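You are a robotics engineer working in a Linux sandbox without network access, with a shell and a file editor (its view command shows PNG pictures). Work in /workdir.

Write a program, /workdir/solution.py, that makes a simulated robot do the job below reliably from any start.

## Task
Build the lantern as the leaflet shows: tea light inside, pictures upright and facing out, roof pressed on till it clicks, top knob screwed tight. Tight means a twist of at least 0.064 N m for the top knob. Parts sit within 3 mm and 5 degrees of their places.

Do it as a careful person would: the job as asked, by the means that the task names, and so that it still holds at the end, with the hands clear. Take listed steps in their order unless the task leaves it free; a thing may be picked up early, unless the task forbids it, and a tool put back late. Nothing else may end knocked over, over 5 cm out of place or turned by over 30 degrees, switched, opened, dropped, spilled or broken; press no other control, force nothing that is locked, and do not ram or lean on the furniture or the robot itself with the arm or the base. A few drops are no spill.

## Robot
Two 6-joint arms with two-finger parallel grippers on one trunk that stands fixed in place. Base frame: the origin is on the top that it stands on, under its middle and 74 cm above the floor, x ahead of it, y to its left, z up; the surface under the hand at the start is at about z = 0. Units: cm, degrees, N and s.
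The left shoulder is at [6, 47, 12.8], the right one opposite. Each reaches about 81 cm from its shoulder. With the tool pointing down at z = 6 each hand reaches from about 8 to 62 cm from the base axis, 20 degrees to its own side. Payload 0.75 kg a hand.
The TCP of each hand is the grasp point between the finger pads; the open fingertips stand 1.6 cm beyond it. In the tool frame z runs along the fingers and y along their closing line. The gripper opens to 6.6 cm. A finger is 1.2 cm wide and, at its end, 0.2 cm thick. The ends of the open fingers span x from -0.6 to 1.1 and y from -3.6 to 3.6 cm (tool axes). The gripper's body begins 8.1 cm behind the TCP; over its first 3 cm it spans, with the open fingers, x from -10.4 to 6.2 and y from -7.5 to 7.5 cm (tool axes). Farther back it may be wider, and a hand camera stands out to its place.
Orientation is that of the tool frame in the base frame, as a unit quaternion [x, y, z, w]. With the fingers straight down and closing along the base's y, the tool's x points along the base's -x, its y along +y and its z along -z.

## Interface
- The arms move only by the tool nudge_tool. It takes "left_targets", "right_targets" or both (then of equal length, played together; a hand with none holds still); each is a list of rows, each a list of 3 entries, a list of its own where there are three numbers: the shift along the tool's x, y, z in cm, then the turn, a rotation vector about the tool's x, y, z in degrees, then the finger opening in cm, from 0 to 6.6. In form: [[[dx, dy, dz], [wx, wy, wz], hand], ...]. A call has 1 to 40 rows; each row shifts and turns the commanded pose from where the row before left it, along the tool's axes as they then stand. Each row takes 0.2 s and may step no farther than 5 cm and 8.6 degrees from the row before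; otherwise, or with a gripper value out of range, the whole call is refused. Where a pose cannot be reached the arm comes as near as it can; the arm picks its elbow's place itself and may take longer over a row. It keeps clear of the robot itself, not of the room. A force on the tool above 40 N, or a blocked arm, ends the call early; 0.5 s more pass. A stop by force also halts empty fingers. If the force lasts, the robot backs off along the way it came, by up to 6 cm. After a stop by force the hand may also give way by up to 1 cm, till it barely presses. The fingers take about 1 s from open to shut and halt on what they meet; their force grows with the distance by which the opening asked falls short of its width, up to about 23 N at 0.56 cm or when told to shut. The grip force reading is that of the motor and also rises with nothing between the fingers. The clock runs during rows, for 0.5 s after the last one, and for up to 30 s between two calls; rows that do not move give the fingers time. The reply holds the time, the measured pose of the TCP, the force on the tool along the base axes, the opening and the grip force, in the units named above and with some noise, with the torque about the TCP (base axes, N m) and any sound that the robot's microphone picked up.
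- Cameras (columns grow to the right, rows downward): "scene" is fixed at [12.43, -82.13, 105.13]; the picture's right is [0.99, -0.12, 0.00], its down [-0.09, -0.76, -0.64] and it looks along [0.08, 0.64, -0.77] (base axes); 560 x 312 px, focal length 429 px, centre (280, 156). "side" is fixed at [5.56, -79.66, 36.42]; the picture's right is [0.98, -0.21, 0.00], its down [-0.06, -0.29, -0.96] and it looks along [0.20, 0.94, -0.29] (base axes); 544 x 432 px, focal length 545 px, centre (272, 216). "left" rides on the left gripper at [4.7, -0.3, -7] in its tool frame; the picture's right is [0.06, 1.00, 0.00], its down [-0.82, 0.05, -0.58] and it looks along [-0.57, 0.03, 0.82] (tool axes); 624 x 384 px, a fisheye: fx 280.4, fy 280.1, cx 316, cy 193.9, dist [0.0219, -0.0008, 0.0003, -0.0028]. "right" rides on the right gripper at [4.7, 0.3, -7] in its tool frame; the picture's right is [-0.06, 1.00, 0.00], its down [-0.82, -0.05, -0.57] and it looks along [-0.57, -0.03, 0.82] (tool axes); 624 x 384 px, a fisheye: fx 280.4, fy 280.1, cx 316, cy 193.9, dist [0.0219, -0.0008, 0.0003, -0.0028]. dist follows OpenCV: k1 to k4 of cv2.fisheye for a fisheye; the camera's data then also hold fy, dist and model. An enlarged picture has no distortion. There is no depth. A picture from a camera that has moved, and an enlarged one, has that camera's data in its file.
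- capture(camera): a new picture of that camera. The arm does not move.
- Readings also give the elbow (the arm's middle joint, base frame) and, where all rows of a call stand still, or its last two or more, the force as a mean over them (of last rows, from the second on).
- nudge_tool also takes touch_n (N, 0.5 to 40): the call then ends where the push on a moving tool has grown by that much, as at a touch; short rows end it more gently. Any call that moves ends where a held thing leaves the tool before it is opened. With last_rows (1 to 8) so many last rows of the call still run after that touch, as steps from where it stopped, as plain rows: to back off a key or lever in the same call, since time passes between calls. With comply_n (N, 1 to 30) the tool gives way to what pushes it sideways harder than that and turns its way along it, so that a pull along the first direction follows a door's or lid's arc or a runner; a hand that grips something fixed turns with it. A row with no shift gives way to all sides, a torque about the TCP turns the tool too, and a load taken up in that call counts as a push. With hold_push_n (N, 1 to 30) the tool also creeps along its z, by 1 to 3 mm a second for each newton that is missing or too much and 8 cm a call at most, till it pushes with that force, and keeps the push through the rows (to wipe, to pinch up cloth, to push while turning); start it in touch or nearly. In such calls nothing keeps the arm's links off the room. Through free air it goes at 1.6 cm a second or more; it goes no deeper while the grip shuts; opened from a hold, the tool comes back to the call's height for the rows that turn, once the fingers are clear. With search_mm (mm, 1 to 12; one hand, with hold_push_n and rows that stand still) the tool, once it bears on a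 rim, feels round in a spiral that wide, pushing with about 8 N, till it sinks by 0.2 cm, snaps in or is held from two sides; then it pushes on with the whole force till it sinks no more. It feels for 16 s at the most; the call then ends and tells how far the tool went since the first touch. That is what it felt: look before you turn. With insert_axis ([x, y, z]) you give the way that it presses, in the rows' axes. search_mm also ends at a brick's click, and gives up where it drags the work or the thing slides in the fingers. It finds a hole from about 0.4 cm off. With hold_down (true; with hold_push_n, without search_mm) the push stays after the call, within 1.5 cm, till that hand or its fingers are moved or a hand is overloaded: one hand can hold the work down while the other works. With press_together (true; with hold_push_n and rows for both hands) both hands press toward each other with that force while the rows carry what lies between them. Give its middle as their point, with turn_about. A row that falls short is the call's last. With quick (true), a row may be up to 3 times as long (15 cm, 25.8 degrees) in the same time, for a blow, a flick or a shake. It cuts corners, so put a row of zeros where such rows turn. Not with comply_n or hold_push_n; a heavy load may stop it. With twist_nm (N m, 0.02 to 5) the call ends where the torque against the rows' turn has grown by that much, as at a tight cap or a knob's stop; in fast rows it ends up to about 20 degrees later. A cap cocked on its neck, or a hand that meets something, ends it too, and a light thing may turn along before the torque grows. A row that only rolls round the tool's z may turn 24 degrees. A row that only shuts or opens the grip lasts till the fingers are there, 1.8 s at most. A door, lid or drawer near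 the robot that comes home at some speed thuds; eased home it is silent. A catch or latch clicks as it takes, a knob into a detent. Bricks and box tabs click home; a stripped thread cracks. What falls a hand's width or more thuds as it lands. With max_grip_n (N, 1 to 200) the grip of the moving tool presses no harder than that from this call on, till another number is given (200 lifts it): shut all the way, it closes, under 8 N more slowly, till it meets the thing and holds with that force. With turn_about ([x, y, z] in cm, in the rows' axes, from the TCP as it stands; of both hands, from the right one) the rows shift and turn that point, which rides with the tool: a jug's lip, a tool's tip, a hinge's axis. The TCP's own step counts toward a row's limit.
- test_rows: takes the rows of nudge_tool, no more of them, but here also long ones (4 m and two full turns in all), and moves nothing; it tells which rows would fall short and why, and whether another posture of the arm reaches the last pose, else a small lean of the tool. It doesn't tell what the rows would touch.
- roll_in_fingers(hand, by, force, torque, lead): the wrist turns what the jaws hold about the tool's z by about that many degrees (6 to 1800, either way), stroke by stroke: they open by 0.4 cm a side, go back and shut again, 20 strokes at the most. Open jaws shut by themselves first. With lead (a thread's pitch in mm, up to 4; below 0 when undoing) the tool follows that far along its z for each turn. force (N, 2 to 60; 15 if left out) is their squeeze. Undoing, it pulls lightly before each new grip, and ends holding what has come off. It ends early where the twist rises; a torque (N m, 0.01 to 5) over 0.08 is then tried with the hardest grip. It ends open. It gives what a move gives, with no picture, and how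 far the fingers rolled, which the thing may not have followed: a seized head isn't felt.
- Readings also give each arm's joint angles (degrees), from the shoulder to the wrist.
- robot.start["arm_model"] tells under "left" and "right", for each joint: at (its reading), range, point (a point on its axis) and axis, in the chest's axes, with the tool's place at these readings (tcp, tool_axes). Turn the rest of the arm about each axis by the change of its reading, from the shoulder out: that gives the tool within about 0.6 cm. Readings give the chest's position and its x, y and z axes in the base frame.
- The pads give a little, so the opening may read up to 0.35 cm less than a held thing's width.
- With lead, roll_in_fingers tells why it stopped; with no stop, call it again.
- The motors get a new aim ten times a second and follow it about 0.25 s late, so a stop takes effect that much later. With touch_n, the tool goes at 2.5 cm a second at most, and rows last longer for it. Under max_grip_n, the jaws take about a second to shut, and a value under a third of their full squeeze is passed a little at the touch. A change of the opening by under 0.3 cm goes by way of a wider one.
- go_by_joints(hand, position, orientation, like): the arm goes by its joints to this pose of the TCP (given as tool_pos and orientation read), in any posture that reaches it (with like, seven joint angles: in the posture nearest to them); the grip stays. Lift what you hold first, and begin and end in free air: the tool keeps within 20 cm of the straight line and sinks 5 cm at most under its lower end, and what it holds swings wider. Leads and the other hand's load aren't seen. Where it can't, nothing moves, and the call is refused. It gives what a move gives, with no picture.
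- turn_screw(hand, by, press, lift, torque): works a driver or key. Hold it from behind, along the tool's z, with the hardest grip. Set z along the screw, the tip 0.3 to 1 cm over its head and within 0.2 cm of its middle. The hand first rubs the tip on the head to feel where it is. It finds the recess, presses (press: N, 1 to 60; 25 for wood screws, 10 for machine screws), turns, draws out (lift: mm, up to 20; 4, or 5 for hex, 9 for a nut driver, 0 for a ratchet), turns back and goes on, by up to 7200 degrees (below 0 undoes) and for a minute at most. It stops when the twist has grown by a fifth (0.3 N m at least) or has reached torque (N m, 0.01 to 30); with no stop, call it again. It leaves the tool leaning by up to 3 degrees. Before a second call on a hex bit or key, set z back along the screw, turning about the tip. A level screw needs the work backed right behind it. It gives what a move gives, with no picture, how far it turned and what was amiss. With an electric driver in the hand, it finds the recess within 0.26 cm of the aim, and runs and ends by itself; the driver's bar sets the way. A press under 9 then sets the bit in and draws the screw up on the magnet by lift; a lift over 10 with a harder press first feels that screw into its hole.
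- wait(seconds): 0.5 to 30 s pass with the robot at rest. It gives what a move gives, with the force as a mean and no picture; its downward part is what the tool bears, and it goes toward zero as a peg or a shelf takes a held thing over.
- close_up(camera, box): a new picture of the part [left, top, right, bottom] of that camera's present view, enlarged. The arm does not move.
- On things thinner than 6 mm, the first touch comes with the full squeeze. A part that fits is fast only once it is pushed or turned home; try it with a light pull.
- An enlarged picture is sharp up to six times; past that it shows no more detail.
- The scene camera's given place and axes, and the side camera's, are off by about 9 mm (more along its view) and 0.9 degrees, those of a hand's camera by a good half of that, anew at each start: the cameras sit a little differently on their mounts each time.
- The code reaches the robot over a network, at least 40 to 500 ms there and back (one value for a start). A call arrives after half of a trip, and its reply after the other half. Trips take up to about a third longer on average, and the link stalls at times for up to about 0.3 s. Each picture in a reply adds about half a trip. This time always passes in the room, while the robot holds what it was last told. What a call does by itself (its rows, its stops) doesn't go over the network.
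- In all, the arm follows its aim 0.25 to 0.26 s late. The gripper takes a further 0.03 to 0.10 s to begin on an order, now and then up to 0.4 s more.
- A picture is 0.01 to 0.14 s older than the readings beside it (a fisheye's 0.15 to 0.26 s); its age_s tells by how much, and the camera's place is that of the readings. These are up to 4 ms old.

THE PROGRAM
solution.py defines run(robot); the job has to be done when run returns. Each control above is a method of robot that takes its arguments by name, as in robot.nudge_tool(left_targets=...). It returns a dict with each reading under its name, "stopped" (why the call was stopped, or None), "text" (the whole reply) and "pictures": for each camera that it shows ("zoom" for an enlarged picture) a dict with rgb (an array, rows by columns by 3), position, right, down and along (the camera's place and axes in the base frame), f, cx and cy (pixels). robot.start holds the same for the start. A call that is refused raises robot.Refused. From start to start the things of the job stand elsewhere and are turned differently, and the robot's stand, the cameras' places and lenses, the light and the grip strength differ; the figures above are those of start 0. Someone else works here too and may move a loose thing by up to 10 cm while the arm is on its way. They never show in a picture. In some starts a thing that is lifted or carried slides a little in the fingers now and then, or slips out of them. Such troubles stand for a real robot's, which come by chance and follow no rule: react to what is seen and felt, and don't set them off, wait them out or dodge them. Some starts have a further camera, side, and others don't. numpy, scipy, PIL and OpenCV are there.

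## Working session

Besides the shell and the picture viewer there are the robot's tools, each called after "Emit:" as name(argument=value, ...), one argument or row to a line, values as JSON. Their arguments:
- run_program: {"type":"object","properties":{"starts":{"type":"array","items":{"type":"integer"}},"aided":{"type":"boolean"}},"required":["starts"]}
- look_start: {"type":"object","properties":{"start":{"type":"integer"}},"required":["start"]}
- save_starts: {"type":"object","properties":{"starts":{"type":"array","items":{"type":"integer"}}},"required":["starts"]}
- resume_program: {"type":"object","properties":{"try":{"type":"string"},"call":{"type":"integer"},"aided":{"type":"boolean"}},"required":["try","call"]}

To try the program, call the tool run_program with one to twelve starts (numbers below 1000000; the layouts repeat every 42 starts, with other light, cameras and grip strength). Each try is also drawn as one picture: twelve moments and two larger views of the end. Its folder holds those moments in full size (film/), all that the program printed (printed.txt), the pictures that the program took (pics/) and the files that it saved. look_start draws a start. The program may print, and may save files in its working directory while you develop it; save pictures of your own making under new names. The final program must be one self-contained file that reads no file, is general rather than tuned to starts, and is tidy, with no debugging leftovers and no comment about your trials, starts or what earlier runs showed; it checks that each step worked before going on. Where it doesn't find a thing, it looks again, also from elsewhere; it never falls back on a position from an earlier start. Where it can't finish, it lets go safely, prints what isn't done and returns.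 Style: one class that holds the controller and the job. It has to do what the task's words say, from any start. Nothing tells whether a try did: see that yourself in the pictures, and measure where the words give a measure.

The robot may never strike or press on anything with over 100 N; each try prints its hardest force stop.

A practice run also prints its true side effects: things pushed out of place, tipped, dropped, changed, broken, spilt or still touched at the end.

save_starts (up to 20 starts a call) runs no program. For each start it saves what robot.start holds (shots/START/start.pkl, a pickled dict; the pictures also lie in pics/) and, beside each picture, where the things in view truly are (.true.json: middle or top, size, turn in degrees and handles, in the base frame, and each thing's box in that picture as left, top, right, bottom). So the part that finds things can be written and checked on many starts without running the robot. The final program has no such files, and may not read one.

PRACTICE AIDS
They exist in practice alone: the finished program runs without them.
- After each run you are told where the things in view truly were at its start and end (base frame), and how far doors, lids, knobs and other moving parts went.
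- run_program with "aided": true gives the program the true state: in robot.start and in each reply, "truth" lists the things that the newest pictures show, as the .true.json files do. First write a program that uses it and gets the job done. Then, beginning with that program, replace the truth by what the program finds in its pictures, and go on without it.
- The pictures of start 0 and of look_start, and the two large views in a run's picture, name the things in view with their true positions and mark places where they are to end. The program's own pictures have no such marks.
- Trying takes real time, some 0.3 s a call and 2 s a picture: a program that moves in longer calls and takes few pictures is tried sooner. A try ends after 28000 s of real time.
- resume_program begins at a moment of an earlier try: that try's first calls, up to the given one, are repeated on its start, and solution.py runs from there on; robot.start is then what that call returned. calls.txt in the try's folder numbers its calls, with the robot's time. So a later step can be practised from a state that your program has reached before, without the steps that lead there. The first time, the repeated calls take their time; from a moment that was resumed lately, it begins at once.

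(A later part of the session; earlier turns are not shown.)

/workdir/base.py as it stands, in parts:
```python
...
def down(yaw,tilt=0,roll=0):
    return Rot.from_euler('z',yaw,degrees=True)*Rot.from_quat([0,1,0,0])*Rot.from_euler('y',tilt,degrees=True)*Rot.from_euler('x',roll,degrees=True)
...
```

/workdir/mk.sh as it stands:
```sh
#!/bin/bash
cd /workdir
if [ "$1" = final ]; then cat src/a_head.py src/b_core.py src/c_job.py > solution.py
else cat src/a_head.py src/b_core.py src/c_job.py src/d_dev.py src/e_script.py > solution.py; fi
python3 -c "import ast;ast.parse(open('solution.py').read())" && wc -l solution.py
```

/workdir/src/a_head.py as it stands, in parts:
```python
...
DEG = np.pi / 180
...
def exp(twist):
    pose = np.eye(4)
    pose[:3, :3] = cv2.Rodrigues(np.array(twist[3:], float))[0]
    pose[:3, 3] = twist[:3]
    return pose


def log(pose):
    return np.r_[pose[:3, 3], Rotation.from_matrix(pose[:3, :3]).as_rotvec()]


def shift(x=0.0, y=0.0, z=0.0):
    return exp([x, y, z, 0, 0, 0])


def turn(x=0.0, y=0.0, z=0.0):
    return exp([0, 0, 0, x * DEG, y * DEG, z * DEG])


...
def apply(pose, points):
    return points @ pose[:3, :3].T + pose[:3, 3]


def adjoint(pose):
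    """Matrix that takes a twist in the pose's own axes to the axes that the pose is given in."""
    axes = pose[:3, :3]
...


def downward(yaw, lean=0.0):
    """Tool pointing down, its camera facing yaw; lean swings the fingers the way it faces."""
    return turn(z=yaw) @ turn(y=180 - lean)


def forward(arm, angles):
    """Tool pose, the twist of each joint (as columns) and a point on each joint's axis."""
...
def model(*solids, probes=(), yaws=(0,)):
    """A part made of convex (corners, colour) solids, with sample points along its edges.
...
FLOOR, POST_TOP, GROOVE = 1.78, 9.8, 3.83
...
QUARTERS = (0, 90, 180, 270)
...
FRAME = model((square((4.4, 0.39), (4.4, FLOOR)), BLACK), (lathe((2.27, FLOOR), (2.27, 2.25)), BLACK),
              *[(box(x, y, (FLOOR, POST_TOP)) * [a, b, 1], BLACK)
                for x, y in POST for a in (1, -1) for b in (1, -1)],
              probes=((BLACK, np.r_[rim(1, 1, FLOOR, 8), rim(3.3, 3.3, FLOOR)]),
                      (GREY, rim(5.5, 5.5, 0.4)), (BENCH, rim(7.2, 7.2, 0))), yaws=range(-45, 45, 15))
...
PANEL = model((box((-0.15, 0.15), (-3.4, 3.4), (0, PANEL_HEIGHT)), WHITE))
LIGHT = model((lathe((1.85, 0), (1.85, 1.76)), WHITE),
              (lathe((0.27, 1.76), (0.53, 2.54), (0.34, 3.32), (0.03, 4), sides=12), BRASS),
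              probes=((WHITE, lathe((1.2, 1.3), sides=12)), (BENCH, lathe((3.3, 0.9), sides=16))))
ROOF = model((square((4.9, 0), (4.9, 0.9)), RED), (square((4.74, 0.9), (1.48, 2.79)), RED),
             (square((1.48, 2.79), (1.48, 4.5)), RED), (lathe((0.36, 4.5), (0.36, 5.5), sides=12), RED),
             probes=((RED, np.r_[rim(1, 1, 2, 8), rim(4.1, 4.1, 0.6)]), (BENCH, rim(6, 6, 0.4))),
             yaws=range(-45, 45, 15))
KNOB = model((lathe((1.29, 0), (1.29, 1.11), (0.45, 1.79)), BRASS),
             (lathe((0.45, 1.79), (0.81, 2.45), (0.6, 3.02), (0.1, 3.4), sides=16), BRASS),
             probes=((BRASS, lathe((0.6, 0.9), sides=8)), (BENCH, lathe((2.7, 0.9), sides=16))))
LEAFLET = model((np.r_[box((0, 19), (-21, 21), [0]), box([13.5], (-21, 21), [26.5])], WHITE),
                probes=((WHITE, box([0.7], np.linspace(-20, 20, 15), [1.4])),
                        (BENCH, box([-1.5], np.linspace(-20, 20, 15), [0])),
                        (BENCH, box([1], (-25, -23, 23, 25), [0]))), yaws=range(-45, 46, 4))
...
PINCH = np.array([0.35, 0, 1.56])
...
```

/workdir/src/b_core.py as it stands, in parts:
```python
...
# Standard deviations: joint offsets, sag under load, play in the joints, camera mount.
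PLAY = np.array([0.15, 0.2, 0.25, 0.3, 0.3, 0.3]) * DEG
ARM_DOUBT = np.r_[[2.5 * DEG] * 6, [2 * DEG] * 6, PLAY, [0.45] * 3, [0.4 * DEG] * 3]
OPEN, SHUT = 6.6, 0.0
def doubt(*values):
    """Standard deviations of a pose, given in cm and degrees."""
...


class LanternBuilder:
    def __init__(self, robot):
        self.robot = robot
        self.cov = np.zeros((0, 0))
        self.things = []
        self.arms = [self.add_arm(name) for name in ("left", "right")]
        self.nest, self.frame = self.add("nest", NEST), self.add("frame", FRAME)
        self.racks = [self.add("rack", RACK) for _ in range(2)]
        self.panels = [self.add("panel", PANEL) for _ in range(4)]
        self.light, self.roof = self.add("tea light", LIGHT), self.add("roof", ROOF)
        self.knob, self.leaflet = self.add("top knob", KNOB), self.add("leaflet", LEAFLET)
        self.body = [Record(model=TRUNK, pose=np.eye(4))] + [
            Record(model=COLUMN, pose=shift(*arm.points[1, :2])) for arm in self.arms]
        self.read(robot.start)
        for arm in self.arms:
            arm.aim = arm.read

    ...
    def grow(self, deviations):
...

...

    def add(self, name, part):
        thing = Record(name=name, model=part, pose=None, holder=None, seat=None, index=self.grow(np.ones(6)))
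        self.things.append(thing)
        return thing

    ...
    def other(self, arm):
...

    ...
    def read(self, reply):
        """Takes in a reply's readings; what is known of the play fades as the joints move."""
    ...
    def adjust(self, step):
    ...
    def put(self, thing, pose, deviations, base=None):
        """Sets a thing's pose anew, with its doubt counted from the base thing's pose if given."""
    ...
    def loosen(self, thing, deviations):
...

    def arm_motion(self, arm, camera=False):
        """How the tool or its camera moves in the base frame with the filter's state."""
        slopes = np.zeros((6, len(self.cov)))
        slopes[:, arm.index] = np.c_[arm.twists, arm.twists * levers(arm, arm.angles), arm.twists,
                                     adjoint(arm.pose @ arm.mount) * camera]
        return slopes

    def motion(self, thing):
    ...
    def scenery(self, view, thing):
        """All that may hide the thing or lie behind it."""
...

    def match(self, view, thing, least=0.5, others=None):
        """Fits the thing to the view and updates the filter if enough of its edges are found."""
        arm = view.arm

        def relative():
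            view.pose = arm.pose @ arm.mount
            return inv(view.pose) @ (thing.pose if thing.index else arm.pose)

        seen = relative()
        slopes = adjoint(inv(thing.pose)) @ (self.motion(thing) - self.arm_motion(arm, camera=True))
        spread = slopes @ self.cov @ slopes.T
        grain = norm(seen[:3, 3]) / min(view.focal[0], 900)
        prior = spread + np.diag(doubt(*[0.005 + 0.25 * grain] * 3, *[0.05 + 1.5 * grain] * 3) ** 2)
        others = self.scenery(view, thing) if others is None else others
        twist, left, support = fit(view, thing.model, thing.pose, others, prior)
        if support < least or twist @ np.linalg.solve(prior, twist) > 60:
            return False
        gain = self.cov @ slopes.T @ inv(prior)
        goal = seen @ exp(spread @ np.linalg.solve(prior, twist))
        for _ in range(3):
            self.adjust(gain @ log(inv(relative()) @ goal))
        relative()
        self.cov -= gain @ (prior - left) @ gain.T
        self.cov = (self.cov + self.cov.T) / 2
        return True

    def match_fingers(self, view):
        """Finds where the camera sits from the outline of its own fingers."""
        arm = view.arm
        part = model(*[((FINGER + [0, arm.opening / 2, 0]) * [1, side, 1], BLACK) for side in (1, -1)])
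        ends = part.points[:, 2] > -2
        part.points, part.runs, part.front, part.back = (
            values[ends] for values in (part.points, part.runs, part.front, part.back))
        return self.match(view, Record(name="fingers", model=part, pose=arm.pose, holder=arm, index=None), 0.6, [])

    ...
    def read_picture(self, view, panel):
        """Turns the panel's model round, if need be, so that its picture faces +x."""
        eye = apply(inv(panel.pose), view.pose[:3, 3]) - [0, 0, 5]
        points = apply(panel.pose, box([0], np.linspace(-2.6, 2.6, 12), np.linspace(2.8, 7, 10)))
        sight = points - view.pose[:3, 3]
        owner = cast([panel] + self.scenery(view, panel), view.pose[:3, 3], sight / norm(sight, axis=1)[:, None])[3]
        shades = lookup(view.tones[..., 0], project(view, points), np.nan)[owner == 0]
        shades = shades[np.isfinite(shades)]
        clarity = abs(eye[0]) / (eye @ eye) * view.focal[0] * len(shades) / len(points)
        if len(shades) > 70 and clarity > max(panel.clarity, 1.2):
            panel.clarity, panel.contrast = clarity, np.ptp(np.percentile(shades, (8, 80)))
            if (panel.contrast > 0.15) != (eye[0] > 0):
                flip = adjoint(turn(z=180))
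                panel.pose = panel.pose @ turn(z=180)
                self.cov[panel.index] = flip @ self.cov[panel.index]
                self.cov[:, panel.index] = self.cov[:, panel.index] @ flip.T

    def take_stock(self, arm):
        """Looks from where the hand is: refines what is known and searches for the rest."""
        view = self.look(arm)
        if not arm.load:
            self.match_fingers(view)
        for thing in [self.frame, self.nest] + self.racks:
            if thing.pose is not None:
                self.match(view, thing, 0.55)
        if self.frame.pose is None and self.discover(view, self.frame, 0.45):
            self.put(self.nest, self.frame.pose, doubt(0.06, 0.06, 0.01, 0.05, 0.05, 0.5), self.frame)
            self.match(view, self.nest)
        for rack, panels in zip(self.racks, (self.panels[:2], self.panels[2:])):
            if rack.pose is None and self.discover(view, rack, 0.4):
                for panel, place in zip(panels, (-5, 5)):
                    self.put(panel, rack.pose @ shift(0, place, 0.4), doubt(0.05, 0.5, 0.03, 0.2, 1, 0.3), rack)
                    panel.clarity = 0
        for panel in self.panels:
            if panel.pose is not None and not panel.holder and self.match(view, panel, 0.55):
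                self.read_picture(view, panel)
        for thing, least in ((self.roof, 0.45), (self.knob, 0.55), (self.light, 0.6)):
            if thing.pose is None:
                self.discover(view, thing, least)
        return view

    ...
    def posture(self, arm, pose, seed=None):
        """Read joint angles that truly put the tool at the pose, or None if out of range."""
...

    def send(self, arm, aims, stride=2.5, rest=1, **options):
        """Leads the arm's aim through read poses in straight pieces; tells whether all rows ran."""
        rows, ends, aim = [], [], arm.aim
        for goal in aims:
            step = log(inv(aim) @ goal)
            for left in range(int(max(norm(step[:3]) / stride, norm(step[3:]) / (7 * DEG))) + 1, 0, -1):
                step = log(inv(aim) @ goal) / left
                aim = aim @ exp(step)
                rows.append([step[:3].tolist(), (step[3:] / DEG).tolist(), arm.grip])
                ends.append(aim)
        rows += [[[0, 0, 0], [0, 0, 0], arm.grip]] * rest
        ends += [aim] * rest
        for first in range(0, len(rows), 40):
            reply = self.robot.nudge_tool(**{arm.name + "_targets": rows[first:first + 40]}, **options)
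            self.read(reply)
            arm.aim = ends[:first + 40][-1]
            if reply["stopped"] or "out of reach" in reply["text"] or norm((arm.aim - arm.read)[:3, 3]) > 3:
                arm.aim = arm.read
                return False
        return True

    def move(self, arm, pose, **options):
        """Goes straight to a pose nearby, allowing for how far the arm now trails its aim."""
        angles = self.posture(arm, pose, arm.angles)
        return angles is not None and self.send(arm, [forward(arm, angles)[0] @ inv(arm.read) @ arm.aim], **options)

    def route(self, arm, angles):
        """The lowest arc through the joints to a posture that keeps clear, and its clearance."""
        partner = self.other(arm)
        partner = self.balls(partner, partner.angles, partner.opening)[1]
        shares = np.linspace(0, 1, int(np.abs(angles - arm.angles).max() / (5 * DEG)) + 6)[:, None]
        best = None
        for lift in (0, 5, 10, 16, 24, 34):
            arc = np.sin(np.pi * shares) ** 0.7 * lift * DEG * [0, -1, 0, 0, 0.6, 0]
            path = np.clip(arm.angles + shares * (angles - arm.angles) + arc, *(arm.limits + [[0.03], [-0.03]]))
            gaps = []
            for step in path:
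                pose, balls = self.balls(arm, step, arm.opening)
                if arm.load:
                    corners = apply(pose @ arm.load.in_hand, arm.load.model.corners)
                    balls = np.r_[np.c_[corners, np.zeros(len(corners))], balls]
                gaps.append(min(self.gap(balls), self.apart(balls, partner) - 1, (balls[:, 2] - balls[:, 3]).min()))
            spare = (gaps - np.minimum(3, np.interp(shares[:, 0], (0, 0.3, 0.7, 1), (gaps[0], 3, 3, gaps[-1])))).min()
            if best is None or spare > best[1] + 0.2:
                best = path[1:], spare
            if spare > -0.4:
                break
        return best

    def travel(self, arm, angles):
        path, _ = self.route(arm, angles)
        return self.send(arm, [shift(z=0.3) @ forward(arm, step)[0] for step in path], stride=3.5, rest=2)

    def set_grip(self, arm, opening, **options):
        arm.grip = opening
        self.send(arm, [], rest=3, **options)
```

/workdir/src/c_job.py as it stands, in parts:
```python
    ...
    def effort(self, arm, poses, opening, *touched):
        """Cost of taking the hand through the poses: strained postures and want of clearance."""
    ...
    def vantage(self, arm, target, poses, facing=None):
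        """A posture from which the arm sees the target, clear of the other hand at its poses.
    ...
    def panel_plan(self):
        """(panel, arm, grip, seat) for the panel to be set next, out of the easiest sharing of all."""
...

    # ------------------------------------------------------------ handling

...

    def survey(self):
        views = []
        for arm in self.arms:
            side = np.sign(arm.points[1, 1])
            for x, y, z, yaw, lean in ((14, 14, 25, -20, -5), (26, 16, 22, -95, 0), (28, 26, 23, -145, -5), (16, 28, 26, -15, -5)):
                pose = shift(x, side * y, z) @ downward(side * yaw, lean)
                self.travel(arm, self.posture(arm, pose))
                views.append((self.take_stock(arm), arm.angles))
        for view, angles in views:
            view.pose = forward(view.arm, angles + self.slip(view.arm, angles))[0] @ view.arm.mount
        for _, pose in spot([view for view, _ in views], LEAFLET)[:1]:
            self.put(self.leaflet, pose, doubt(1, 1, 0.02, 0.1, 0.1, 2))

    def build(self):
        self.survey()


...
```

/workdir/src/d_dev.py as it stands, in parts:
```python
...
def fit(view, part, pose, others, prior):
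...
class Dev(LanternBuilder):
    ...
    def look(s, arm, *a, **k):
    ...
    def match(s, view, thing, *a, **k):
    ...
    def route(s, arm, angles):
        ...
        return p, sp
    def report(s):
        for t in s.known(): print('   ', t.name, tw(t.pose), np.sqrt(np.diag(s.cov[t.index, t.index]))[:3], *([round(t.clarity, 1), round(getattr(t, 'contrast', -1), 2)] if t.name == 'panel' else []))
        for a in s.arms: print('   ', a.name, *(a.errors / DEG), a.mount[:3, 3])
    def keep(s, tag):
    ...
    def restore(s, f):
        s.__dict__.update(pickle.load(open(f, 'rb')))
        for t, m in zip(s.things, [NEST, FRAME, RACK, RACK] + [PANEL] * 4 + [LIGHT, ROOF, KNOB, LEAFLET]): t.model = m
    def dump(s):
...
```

```bash
cd /workdir && python3 - <<'EOF'
import re
p='src/b_core.py'; s=open(p).read()
s=s.replace("PLAY = np.array([0.15, 0.2, 0.25, 0.3, 0.3, 0.3]) * DEG","PLAY = np.array([0.35, 0.5, 0.6, 0.7, 0.7, 0.6]) * DEG")
s=s.replace('''    def arm_motion(self''','''    def spin(self, thing, yaw):
        """Turns the axes of a symmetric thing about its upright."""
        back = adjoint(turn(z=-yaw))
        thing.pose = thing.pose @ turn(z=yaw)
        self.cov[thing.index] = back @ self.cov[thing.index]
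        self.cov[:, thing.index] = self.cov[:, thing.index] @ back.T

    def arm_motion(self''')
a=s.index("                flip = adjoint(turn(z=180))"); b=s.index("    def take_stock")
s=s[:a]+"                self.spin(panel, 180)\n\n"+s[b:]
a=s.index("    def match(self"); b=s.index("    def match_fingers")
s=s[:a]+'''    def match(self, view, thing, least=0.5, wider=None, others=None):
        """Fits the thing to the view and updates the filter if enough of its edges are found.

        wider is a doubt that the thing is granted on top where it then fits much better.
        """
        arm = view.arm

        def relative():
            view.pose = arm.pose @ arm.mount
            return inv(view.pose) @ (thing.pose if thing.index else arm.pose)

        seen = relative()
        slopes = adjoint(inv(thing.pose)) @ (self.motion(thing) - self.arm_motion(arm, camera=True))
        grain = norm(seen[:3, 3]) / min(view.focal[0], 900)
        noise = np.diag(doubt(*[0.005 + 0.25 * grain] * 3, *[0.05 + 1.5 * grain] * 3) ** 2)
        prior = slopes @ self.cov @ slopes.T + noise
        others = self.scenery(view, thing) if others is None else others
        twist, left, support = fit(view, thing.model, thing.pose, others, prior)
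        if wider is not None and support < 0.8:
            second = fit(view, thing.model, thing.pose, others, prior + np.diag(wider ** 2))
            if second[2] > max(support + 0.15, least + 0.1):
                self.loosen(thing, wider)
                (twist, left, support), prior = second, prior + np.diag(wider ** 2)
        if support < least or twist @ np.linalg.solve(prior, twist) > 60:
            return False
        gain = self.cov @ slopes.T @ inv(prior)
        goal = seen @ exp((prior - noise) @ np.linalg.solve(prior, twist))
        for _ in range(3):
            self.adjust(gain @ log(inv(relative()) @ goal))
        relative()
        self.cov -= gain @ (prior - left) @ gain.T
        self.cov = (self.cov + self.cov.T) / 2
        return True

'''+s[b:]
s=s.replace("holder=arm, index=None), 0.6, [])","holder=arm, index=None), 0.6, others=[])")
a=s.index("    def send(self"); 
s=s[:a]+'''    def send(self, arm, aims, stride=2.5, rest=1, **options):
        """Leads the arm's aim through read poses in straight pieces."""
        rows, ends, aim = [], [], arm.aim
        for goal in aims:
            step = log(inv(aim) @ goal)
            for left in range(int(max(norm(step[:3]) / stride, norm(step[3:]) / (7 * DEG))) + 1, 0, -1):
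                step = log(inv(aim) @ goal) / left
                aim = aim @ exp(step)
                rows.append([step[:3].tolist(), (step[3:] / DEG).tolist(), arm.grip])
                ends.append(aim)
        rows += [[[0, 0, 0], [0, 0, 0], arm.grip]] * rest
        ends += [aim] * rest
        for first in range(0, len(rows), 40):
            reply = self.robot.nudge_tool(**{arm.name + "_targets": rows[first:first + 40]}, **options)
            self.read(reply)
            arm.aim = ends[:first + 40][-1]
            halted = reply["stopped"] or "out of reach" in reply["text"] or norm((arm.aim - arm.read)[:3, 3]) > 3.5
            if halted or options:
                arm.aim = arm.read
            if arm.load and arm.grip == SHUT and not self.holds(arm, arm.load):
                lost = self.drop(arm)
                raise RuntimeError(f"the {lost.name} left the fingers")
            if halted and not options:
                raise RuntimeError(f"the {arm.name} arm was stopped")
        return reply

    @staticmethod
    def holds(arm, thing):
        return max(thing.width - 0.6, 0.11) < arm.opening < thing.width + 0.3

    def drop(self, arm):
        thing = arm.load
        arm.load = thing.holder = None
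        return thing

    def move(self, arm, pose, **options):
        """Goes straight to a pose nearby, allowing for how far the arm now trails its aim."""
        angles = self.posture(arm, pose, arm.angles)
        if angles is None:
            raise RuntimeError(f"the {arm.name} arm can't reach")
        return self.send(arm, [forward(arm, angles)[0] @ inv(arm.read) @ arm.aim], **options)

'''+s[s.index("    def route(self"):s.index("    def travel(self")]+'''    def travel(self, arm, angles):
        """Goes to a posture through free air; the other arm makes way if it has to."""
        if angles is None:
            raise RuntimeError(f"the {arm.name} arm can't reach")
        path, spare = self.route(arm, angles)
        partner = self.other(arm)
        if spare < -0.4 and not partner.load and angles is not arm.home:
            self.park(partner)
            path, spare = self.route(arm, angles)
        self.send(arm, [shift(z=0.3) @ forward(arm, step)[0] for step in path], stride=3.5, rest=2)

    def park(self, arm):
        if np.abs(arm.angles - arm.home).max() > 8 * DEG:
            self.travel(arm, arm.home)

    def set_grip(self, arm, opening):
        arm.grip = opening
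        self.send(arm, [], rest=3)

    @staticmethod
    def offset(arm, anchor, target):
        """Twist from the target to the anchor, a pose that rides with the tool."""
        return log(inv(target) @ arm.pose @ anchor)

    def steer(self, arm, anchor, target, rise, gain=0.6):
        """One step up or down that also brings the anchor nearer to the target's upright."""
        offset = self.offset(arm, anchor, target)
        aim = offset * (1 - gain)
        aim[2] = offset[2] + rise
        self.move(arm, target @ exp(aim) @ inv(anchor))

    def lower(self, arm, anchor, target, goal, step, patience=2.0):
        """Steers the anchor down to a height over the target; False if it is held up before."""
        missing, height = 0.0, self.offset(arm, anchor, target)[2]
        while height > goal + 0.05:
            fall = np.clip(0.6 * (height - goal), 0.2, step)
            self.steer(arm, anchor, target, -fall)
            before, height = height, self.offset(arm, anchor, target)[2]
            missing = 0 if before - height > 0.6 * fall else missing + fall - before + height
            if missing > patience and (arm.aim - arm.read)[2, 3] < -0.4:
                return False
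        return True
'''
s=s.replace('''        for arm in self.arms:
            arm.aim = arm.read
''','''        for arm in self.arms:
            side = np.sign(arm.points[1, 1])
            arm.aim, arm.home = arm.read, self.posture(arm, shift(24, side * 38, 28) @ downward(-side * 25))
''')
s=s.replace('''        self.panels = [self.add("panel", PANEL) for _ in range(4)]
        self.light, self.roof = self.add("tea light", LIGHT), self.add("roof", ROOF)
        self.knob, self.leaflet = self.add("top knob", KNOB), self.add("leaflet", LEAFLET)
''','''        self.panels = [self.add("panel", PANEL, width=0.3, mouth=POST_TOP - FLOOR, clarity=0) for _ in range(4)]
        self.light = self.add("tea light", LIGHT, width=3.7, mouth=0.47, pinch=[0.35, 0.8])
        self.roof = self.add("roof", ROOF, width=2.96, mouth=0.6, pinch=[0.35, 3.0])
        self.knob = self.add("top knob", KNOB, width=2.58, mouth=1.0, pinch=[0.1, 0.3])
        self.leaflet = self.add("leaflet", LEAFLET)
''')
s=s.replace('''    def add(self, name, part):
        thing = Record(name=name, model=part, pose=None, holder=None, seat=None, index=self.grow(np.ones(6)))''','''    def add(self, name, part, **facts):
        thing = Record(name=name, model=part, pose=None, holder=None, seat=None,
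                       index=self.grow(np.ones(6)), **facts)''')
s=s.replace("                    panel.clarity = 0\n","")
open(p,'w').write(s)

p='src/c_job.py'; s=open(p).read()
a=s.index("    # ------------------------------------------------------------ handling")
s=s[:a]+'''    def loose_plan(self, thing, seats, spins, leans):
        """(arm, grip, seat) for taking a thing from the bench to one of the seats, or None."""
        best = np.inf, None
        for arm, lean in product(self.arms, leans):
            grip = shift(z=thing.pinch[1]) @ downward(0, lean) @ shift(-thing.pinch[0], 0, -PINCH[2])
            takes = [self.effort(arm, [shift(z=z) @ thing.pose @ turn(z=yaw) @ grip for z in (5, 0)],
                                 thing.width + 2.2, thing) for yaw in spins]
            gives = [self.effort(arm, [self.frame.pose @ shift(z=z) @ seat @ grip for z in (self.hover(thing, seat), 0)],
                                 thing.width, *self.things[:-1]) for seat in seats]
            cost = 0.5 * min(takes) + min(gives) + (lean / 12) ** 2
            if cost < best[0]:
                best = cost, (arm, grip, seats[np.argmin(gives)]), spins[np.argmin(takes)]
        if best[1]:
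            self.spin(thing, best[2])
        return best[1]

    @staticmethod
    def hover(thing, seat):
        """Height over its seat at which a carried thing clears the lantern."""
        return max(thing.mouth, POST_TOP - seat[2, 3]) + 2.5

    # ------------------------------------------------------------ handling

    def grasp(self, arm, thing, grip):
        """Takes the thing with the tool at grip (in the thing's axes), looking on the way down."""
        arm.grip = min(thing.width + 2.2, OPEN)
        self.park(self.other(arm))
        self.travel(arm, self.posture(arm, shift(z=6) @ thing.pose @ grip))
        for height in (3.5, 1.5, 0):
            view = self.look(arm, apply(thing.pose, thing.model.corners))
            for rack in self.racks:
                self.match(view, rack)
            self.loosen(thing, doubt(0.1, 0.1, 0, 0, 0, 0.5))
            if not self.match(view, thing, 0.55, doubt(1, 1, 0, 0, 0, 8)):
                raise RuntimeError(f"the {thing.name} is not where it was")
            self.lower(arm, inv(grip), thing.pose, height, 2)
        self.set_grip(arm, SHUT)
        if not self.holds(arm, thing):
            raise RuntimeError(f"the fingers missed the {thing.name}")
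        arm.load, thing.holder = thing, arm
        held = inv(arm.pose) @ thing.pose
        self.put(thing, arm.pose @ shift(y=-held[1, 3]) @ held, doubt(0.1, 0.1, 0.1, 1.5, 1.5, 1.5))
        self.lift(arm, 5)

    def lift(self, arm, height):
        start = arm.pose
        upright = shift(*start[:3, 3])
        for rise in (1.0, height - 1.0):
            self.steer(arm, inv(start) @ upright, upright, rise)

    def release(self, arm, room):
        thing = arm.load
        self.set_grip(arm, thing.width + room)
        self.drop(arm)
        self.put(thing, thing.pose, doubt(0.15, 0.15, 0.2, 1.5, 1.5, 1.5), self.frame)

    def watch(self, arm):
        """Measures the held thing and the lantern from the other hand and from its own."""
        thing, watcher = arm.load, self.other(arm)
        self.loosen(thing, doubt(0.02, 0.02, 0.02, 0.2, 0.2, 0.2))
        self.loosen(self.frame, doubt(0.01, 0.01, 0, 0, 0, 0.05))
        lantern = apply(self.frame.pose, FRAME.corners)
        seen = []
        for camera, part in ((watcher, thing.model.corners), (arm, np.zeros((1, 3)))):
            view = self.look(camera, np.r_[lantern, apply(thing.pose, part)], 10)
            for fixed in [self.nest, self.frame] + [self.roof] * (thing is self.knob):
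                self.match(view, fixed)
            seen.append(self.match(view, thing, 0.35, doubt(0.4, 0.4, 0.4, 5, 5, 5)))
        return any(seen)

    def carry(self, arm, seat):
        """Brings the held thing over its seat and the other hand's camera to where it sees both."""
        thing, watcher = arm.load, self.other(arm)
        target = self.frame.pose @ seat
        poses = [target @ shift(z=z) @ inv(thing.in_hand) for z in (self.hover(thing, seat), thing.mouth, 0)]
        self.travel(arm, self.posture(arm, poses[0]))
        watcher.grip = OPEN
        self.travel(watcher, self.vantage(watcher, apply(target, np.array([0, 0, thing.mouth])), poses,
                                          target[:3, 0] if thing.model is PANEL else None))
        self.watch(arm)

    def enter(self, arm, seat, depth):
        """Lets the held thing down until it is so far into its seat's mouth, lifting it where it catches."""
        thing = arm.load
        for attempt in range(16):
            trial = seat @ turn(z=137 * attempt) @ shift(0.025 * attempt ** 0.5) @ turn(z=-137 * attempt)
            self.lower(arm, thing.in_hand, self.frame.pose @ trial, thing.mouth + 0.9, 2)
            self.watch(arm)
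            if self.lower(arm, thing.in_hand, self.frame.pose @ trial, thing.mouth - depth, 0.3, 0.7):
                return
            self.steer(arm, thing.in_hand, self.frame.pose @ trial, 2.2, 0)
        raise RuntimeError(f"the {thing.name} does not go in")

    def gap_to_seat(self, arm, thing, seat):
        """The thing's twist off its seat as the arm's camera sees it."""
        view = self.look(arm, apply(self.frame.pose, FRAME.corners), 15)
        for fixed in (self.nest, self.frame):
            self.match(view, fixed)
        self.match(view, thing, 0.35, doubt(0.4, 0.4, 0.4, 5, 5, 5))
        return log(inv(self.frame.pose @ seat) @ thing.pose)

    # ------------------------------------------------------------ the job

'''+s[s.index("    def survey(self)"):s.index("    def build(self)")]+'''    def set_light(self):
        thing = self.light
        arm, grip, seat = self.loose_plan(thing, [shift(z=FLOOR) @ turn(z=yaw) for yaw in QUARTERS], range(0, 360, 15), [0])
        self.grasp(arm, thing, grip)
        self.carry(arm, seat)
        self.enter(arm, seat, 0.3)
        self.lower(arm, thing.in_hand, self.frame.pose @ seat, 0, 0.3, 0.4)
        self.release(arm, 0.9)
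        self.lift(arm, 11)
        thing.seat = seat
        print(self.gap_to_seat(arm, thing, seat))

    def set_panel(self):
        thing, arm, grip, seat = self.panel_plan()
        self.grasp(arm, thing, grip)
        self.carry(arm, seat)
        self.enter(arm, seat, 0.6)
        self.watch(arm)
        self.lower(arm, thing.in_hand, self.frame.pose @ seat, 0.1, 0.8, 1.0)
        self.release(arm, 1.4)
        self.lift(arm, 5)
        thing.seat = seat
        print(self.gap_to_seat(self.other(arm), thing, seat))

    def build(self):
        self.survey()


PANEL_SEATS = [turn(z=yaw) @ shift(GROOVE, 0, FLOOR) for yaw in (0, 90, 180, 270)]


def run(robot):
    LanternBuilder(robot).build()
'''
open(p,'w').write(s)

p='src/d_dev.py'; s=open(p).read()
s=s.replace('''    def report(s):''','''    def steer(s, arm, anchor, target, rise, *a):
        super().steer(arm, anchor, target, rise, *a); o = s.offset(arm, anchor, target)
        if not s.quiet: print(f'    st[{s.robot.n}] {rise:5.2f} off', np.r_[o[:3], o[3:] / DEG], 'lag', (arm.aim - arm.read)[:3, 3], 'F', s.robot.last[arm.name + '_wrist_force'], arm.opening)
    def report(s):''')
s=s.replace('''        for t, m in zip(s.things,''','''        for t in s.panels:
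            if t.seat is not None: t.seat = min(PANEL_SEATS, key=lambda p: norm(p - t.seat))
        for t, m in zip(s.things,''')
open(p,'w').write(s)
EOF
cat > src/e_script.py <<'EOF'
RESUME = None
def script(s):
    s.survey(); s.report(); s.keep('survey')
    s.set_light(); s.keep('light')
    for i in range(4):
        s.set_panel(); s.keep(f'panel{i}')
    s.report()
EOF
./mk.sh
```

```text
1137 solution.py
```

Emit:
run_program(
  starts=[0],
)

```text
start 0: the program ran to its end; ended at 344 s after 264 calls; force stops 0; side effects: none; picture: runs/017_start0/film.png
truly, at the start (base frame, cm): electric tea light middle [20.2, 13.3, 2.0], turned -21.0 degrees; picture panel middle [29.5, 25.0, 4.4], turned -90.0 degrees; picture panel middle [29.5, 15.0, 4.4], turned -90.0 degrees; picture panel middle [29.5, -15.0, 4.4], turned -90.0 degrees; picture panel middle [29.5, -25.0, 4.4], turned -90.0 degrees; lantern roof middle [19.6, 35.7, 2.8], turned -87.0 degrees; top knob middle [21.4, -32.0, 1.7], turned -175.0 degrees; lantern frame middle [24.5, 0.0, 5.1], turned -90.0 degrees; leaflet middle [56.3, -7.1, 13.3], turned -93.0 degrees
truly, at the end (base frame, cm): electric tea light middle [24.5, 0.1, 3.8], turned -20.0 degrees; picture panel middle [24.5, 3.8, 5.8], turned 180.0 degrees; picture panel middle [28.3, 0.0, 5.8], turned 90.0 degrees; picture panel middle [24.5, -3.7, 5.8], turned 0.0 degrees; picture panel middle [20.7, 0.1, 5.8], turned -90.0 degrees; lantern roof middle [19.6, 35.7, 2.8], turned -87.0 degrees; top knob middle [21.4, -32.0, 1.7], turned -175.0 degrees; lantern frame middle [24.5, 0.0, 5.1], turned -90.0 degrees; leaflet middle [56.3, -7.1, 13.3], turned -93.0 degrees
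1
    st[254] -0.80 off [ 0.03 -0.06  3.15 -0.56 -0.38 -0.32] lag [-0.2   0.06  0.01] F [2.9, -6.1, 3.2] 0.21
    st[255] -0.80 off [-0.01  0.01  2.65 -0.5  -0.27 -0.12] lag [-0.15 -0.01 -0.28] F [-4.0, 5.4, -0.8] 0.21
    st[256] -0.80 off [ 0.02 -0.11  2.09 -0.41 -0.18 -0.07] lag [-0.17  0.08 -0.52] F [1.2, -1.0, 4.2] 0.21
    st[257] -0.80 off [-0.01 -0.08  1.32 -0.25  0.01  0.04] lag [-0.18  0.11 -0.55] F [1.7, -2.3, 3.2] 0.21
    st[258] -0.73 off [-0.02  0.04  0.64 -0.18 -0.05  0.16] lag [-0.15  0.03 -0.6 ] F [1.5, -1.3, 4.1] 0.21
    st[259] -0.32 off [-0.02 -0.05  0.25 -0.27  0.05  0.13] lag [-0.15  0.06 -0.53] F [0.9, -1.6, 3.3] 0.21
    st[260] -0.20 off [-0.   -0.04  0.08 -0.36 -0.02  0.21] lag [-0.15  0.05 -0.56] F [1.8, -3.3, 8.8] 0.21
    st[262]  1.00 off [-0.02  0.01  0.54  0.32  0.15  0.11] lag [-0.09 -0.11  0.27] F [-3.3, 7.0, -2.8] 1.69
    st[263]  4.00 off [-0.08  0.04  3.55  1.44  0.71 -0.13] lag [-0.03 -0.14  1.24] F [0.5, -2.0, -4.9] 1.69
   m[264] r f663 nest      ok sup 0.83 n 99 chi 1 [ 0.03 -0.04  0.05 -0.05 -0.08 -0.05]
   m[264] r f663 frame     ok sup 0.73 n 307 chi 3 [ 0.03  0.03 -0.03  0.05  0.03 -0.01]
   m[264] r f663 panel     ok sup 1.00 n 21 chi 2 [ 0.09 -0.    0.26 -0.26  0.6   0.2 ]
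[ 0.02  0.23 -0.05  0.    0.01  0.  ]
== checkpoint panel3 call 264 clock 344.2
    nest [23.52 -0.3  -0.    0.11 -0.09  0.6 ] [0.14 0.13 0.02]
    frame [23.57 -0.24 -0.03  0.03  0.03  0.6 ] [0.14 0.13 0.02]
    rack [28.33 19.76  0.01 -0.04  0.    0.53] [0.15 0.13 0.02]
    rack [ 28.78 -20.22   0.02  -0.05   0.08   0.7 ] [0.15 0.13 0.02]
    panel [27.41  0.03  1.7   0.22  0.75  0.76] [0.19 0.2  0.13] 4.9 0.62
    panel [23.43  3.58  1.79  0.19  0.28 90.76] [0.14 0.18 0.08] 4.2 0.56
    panel [  19.54   -0.51    1.13   -0.59   -0.42 -179.45] [0.2  0.19 0.2 ] 4.2 0.5
    panel [ 23.54  -4.26   1.49   1.3    1.33 -89.6 ] [0.17 0.18 0.1 ] 4.9 0.66
    tea light [23.44 -0.14  2.   -0.19  0.78  0.12] [0.14 0.13 0.04]
    roof [18.4  35.5   0.    0.01 -0.03  3.3 ] [0.19 0.16 0.02]
    top knob [ 20.93 -32.51   0.     0.    -0.01   0.  ] [0.18 0.15 0.02]
    leaflet [46.5  -7.25  0.    0.    0.   -5.  ] [1.   1.   0.02]
    left [ 1.4  -0.07  0.49 -1.91  2.05 -1.23] [ 0.    0.26 -1.28  0.59  0.95 -0.  ] [-0.03  0.16 -0.33 -0.11  0.28  0.06] [ 4.46 -0.28 -6.39]
    right [ 1.92 -1.07  0.53 -3.15  0.44  3.54] [ 0.    0.56  0.12  0.51 -0.   -0.  ] [ 0.17 -0.14  0.03  0.18  0.02 -0.08] [ 4.06  0.36 -7.01]
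calls 264 pictures 56 cpu 18 clock 344.2
```

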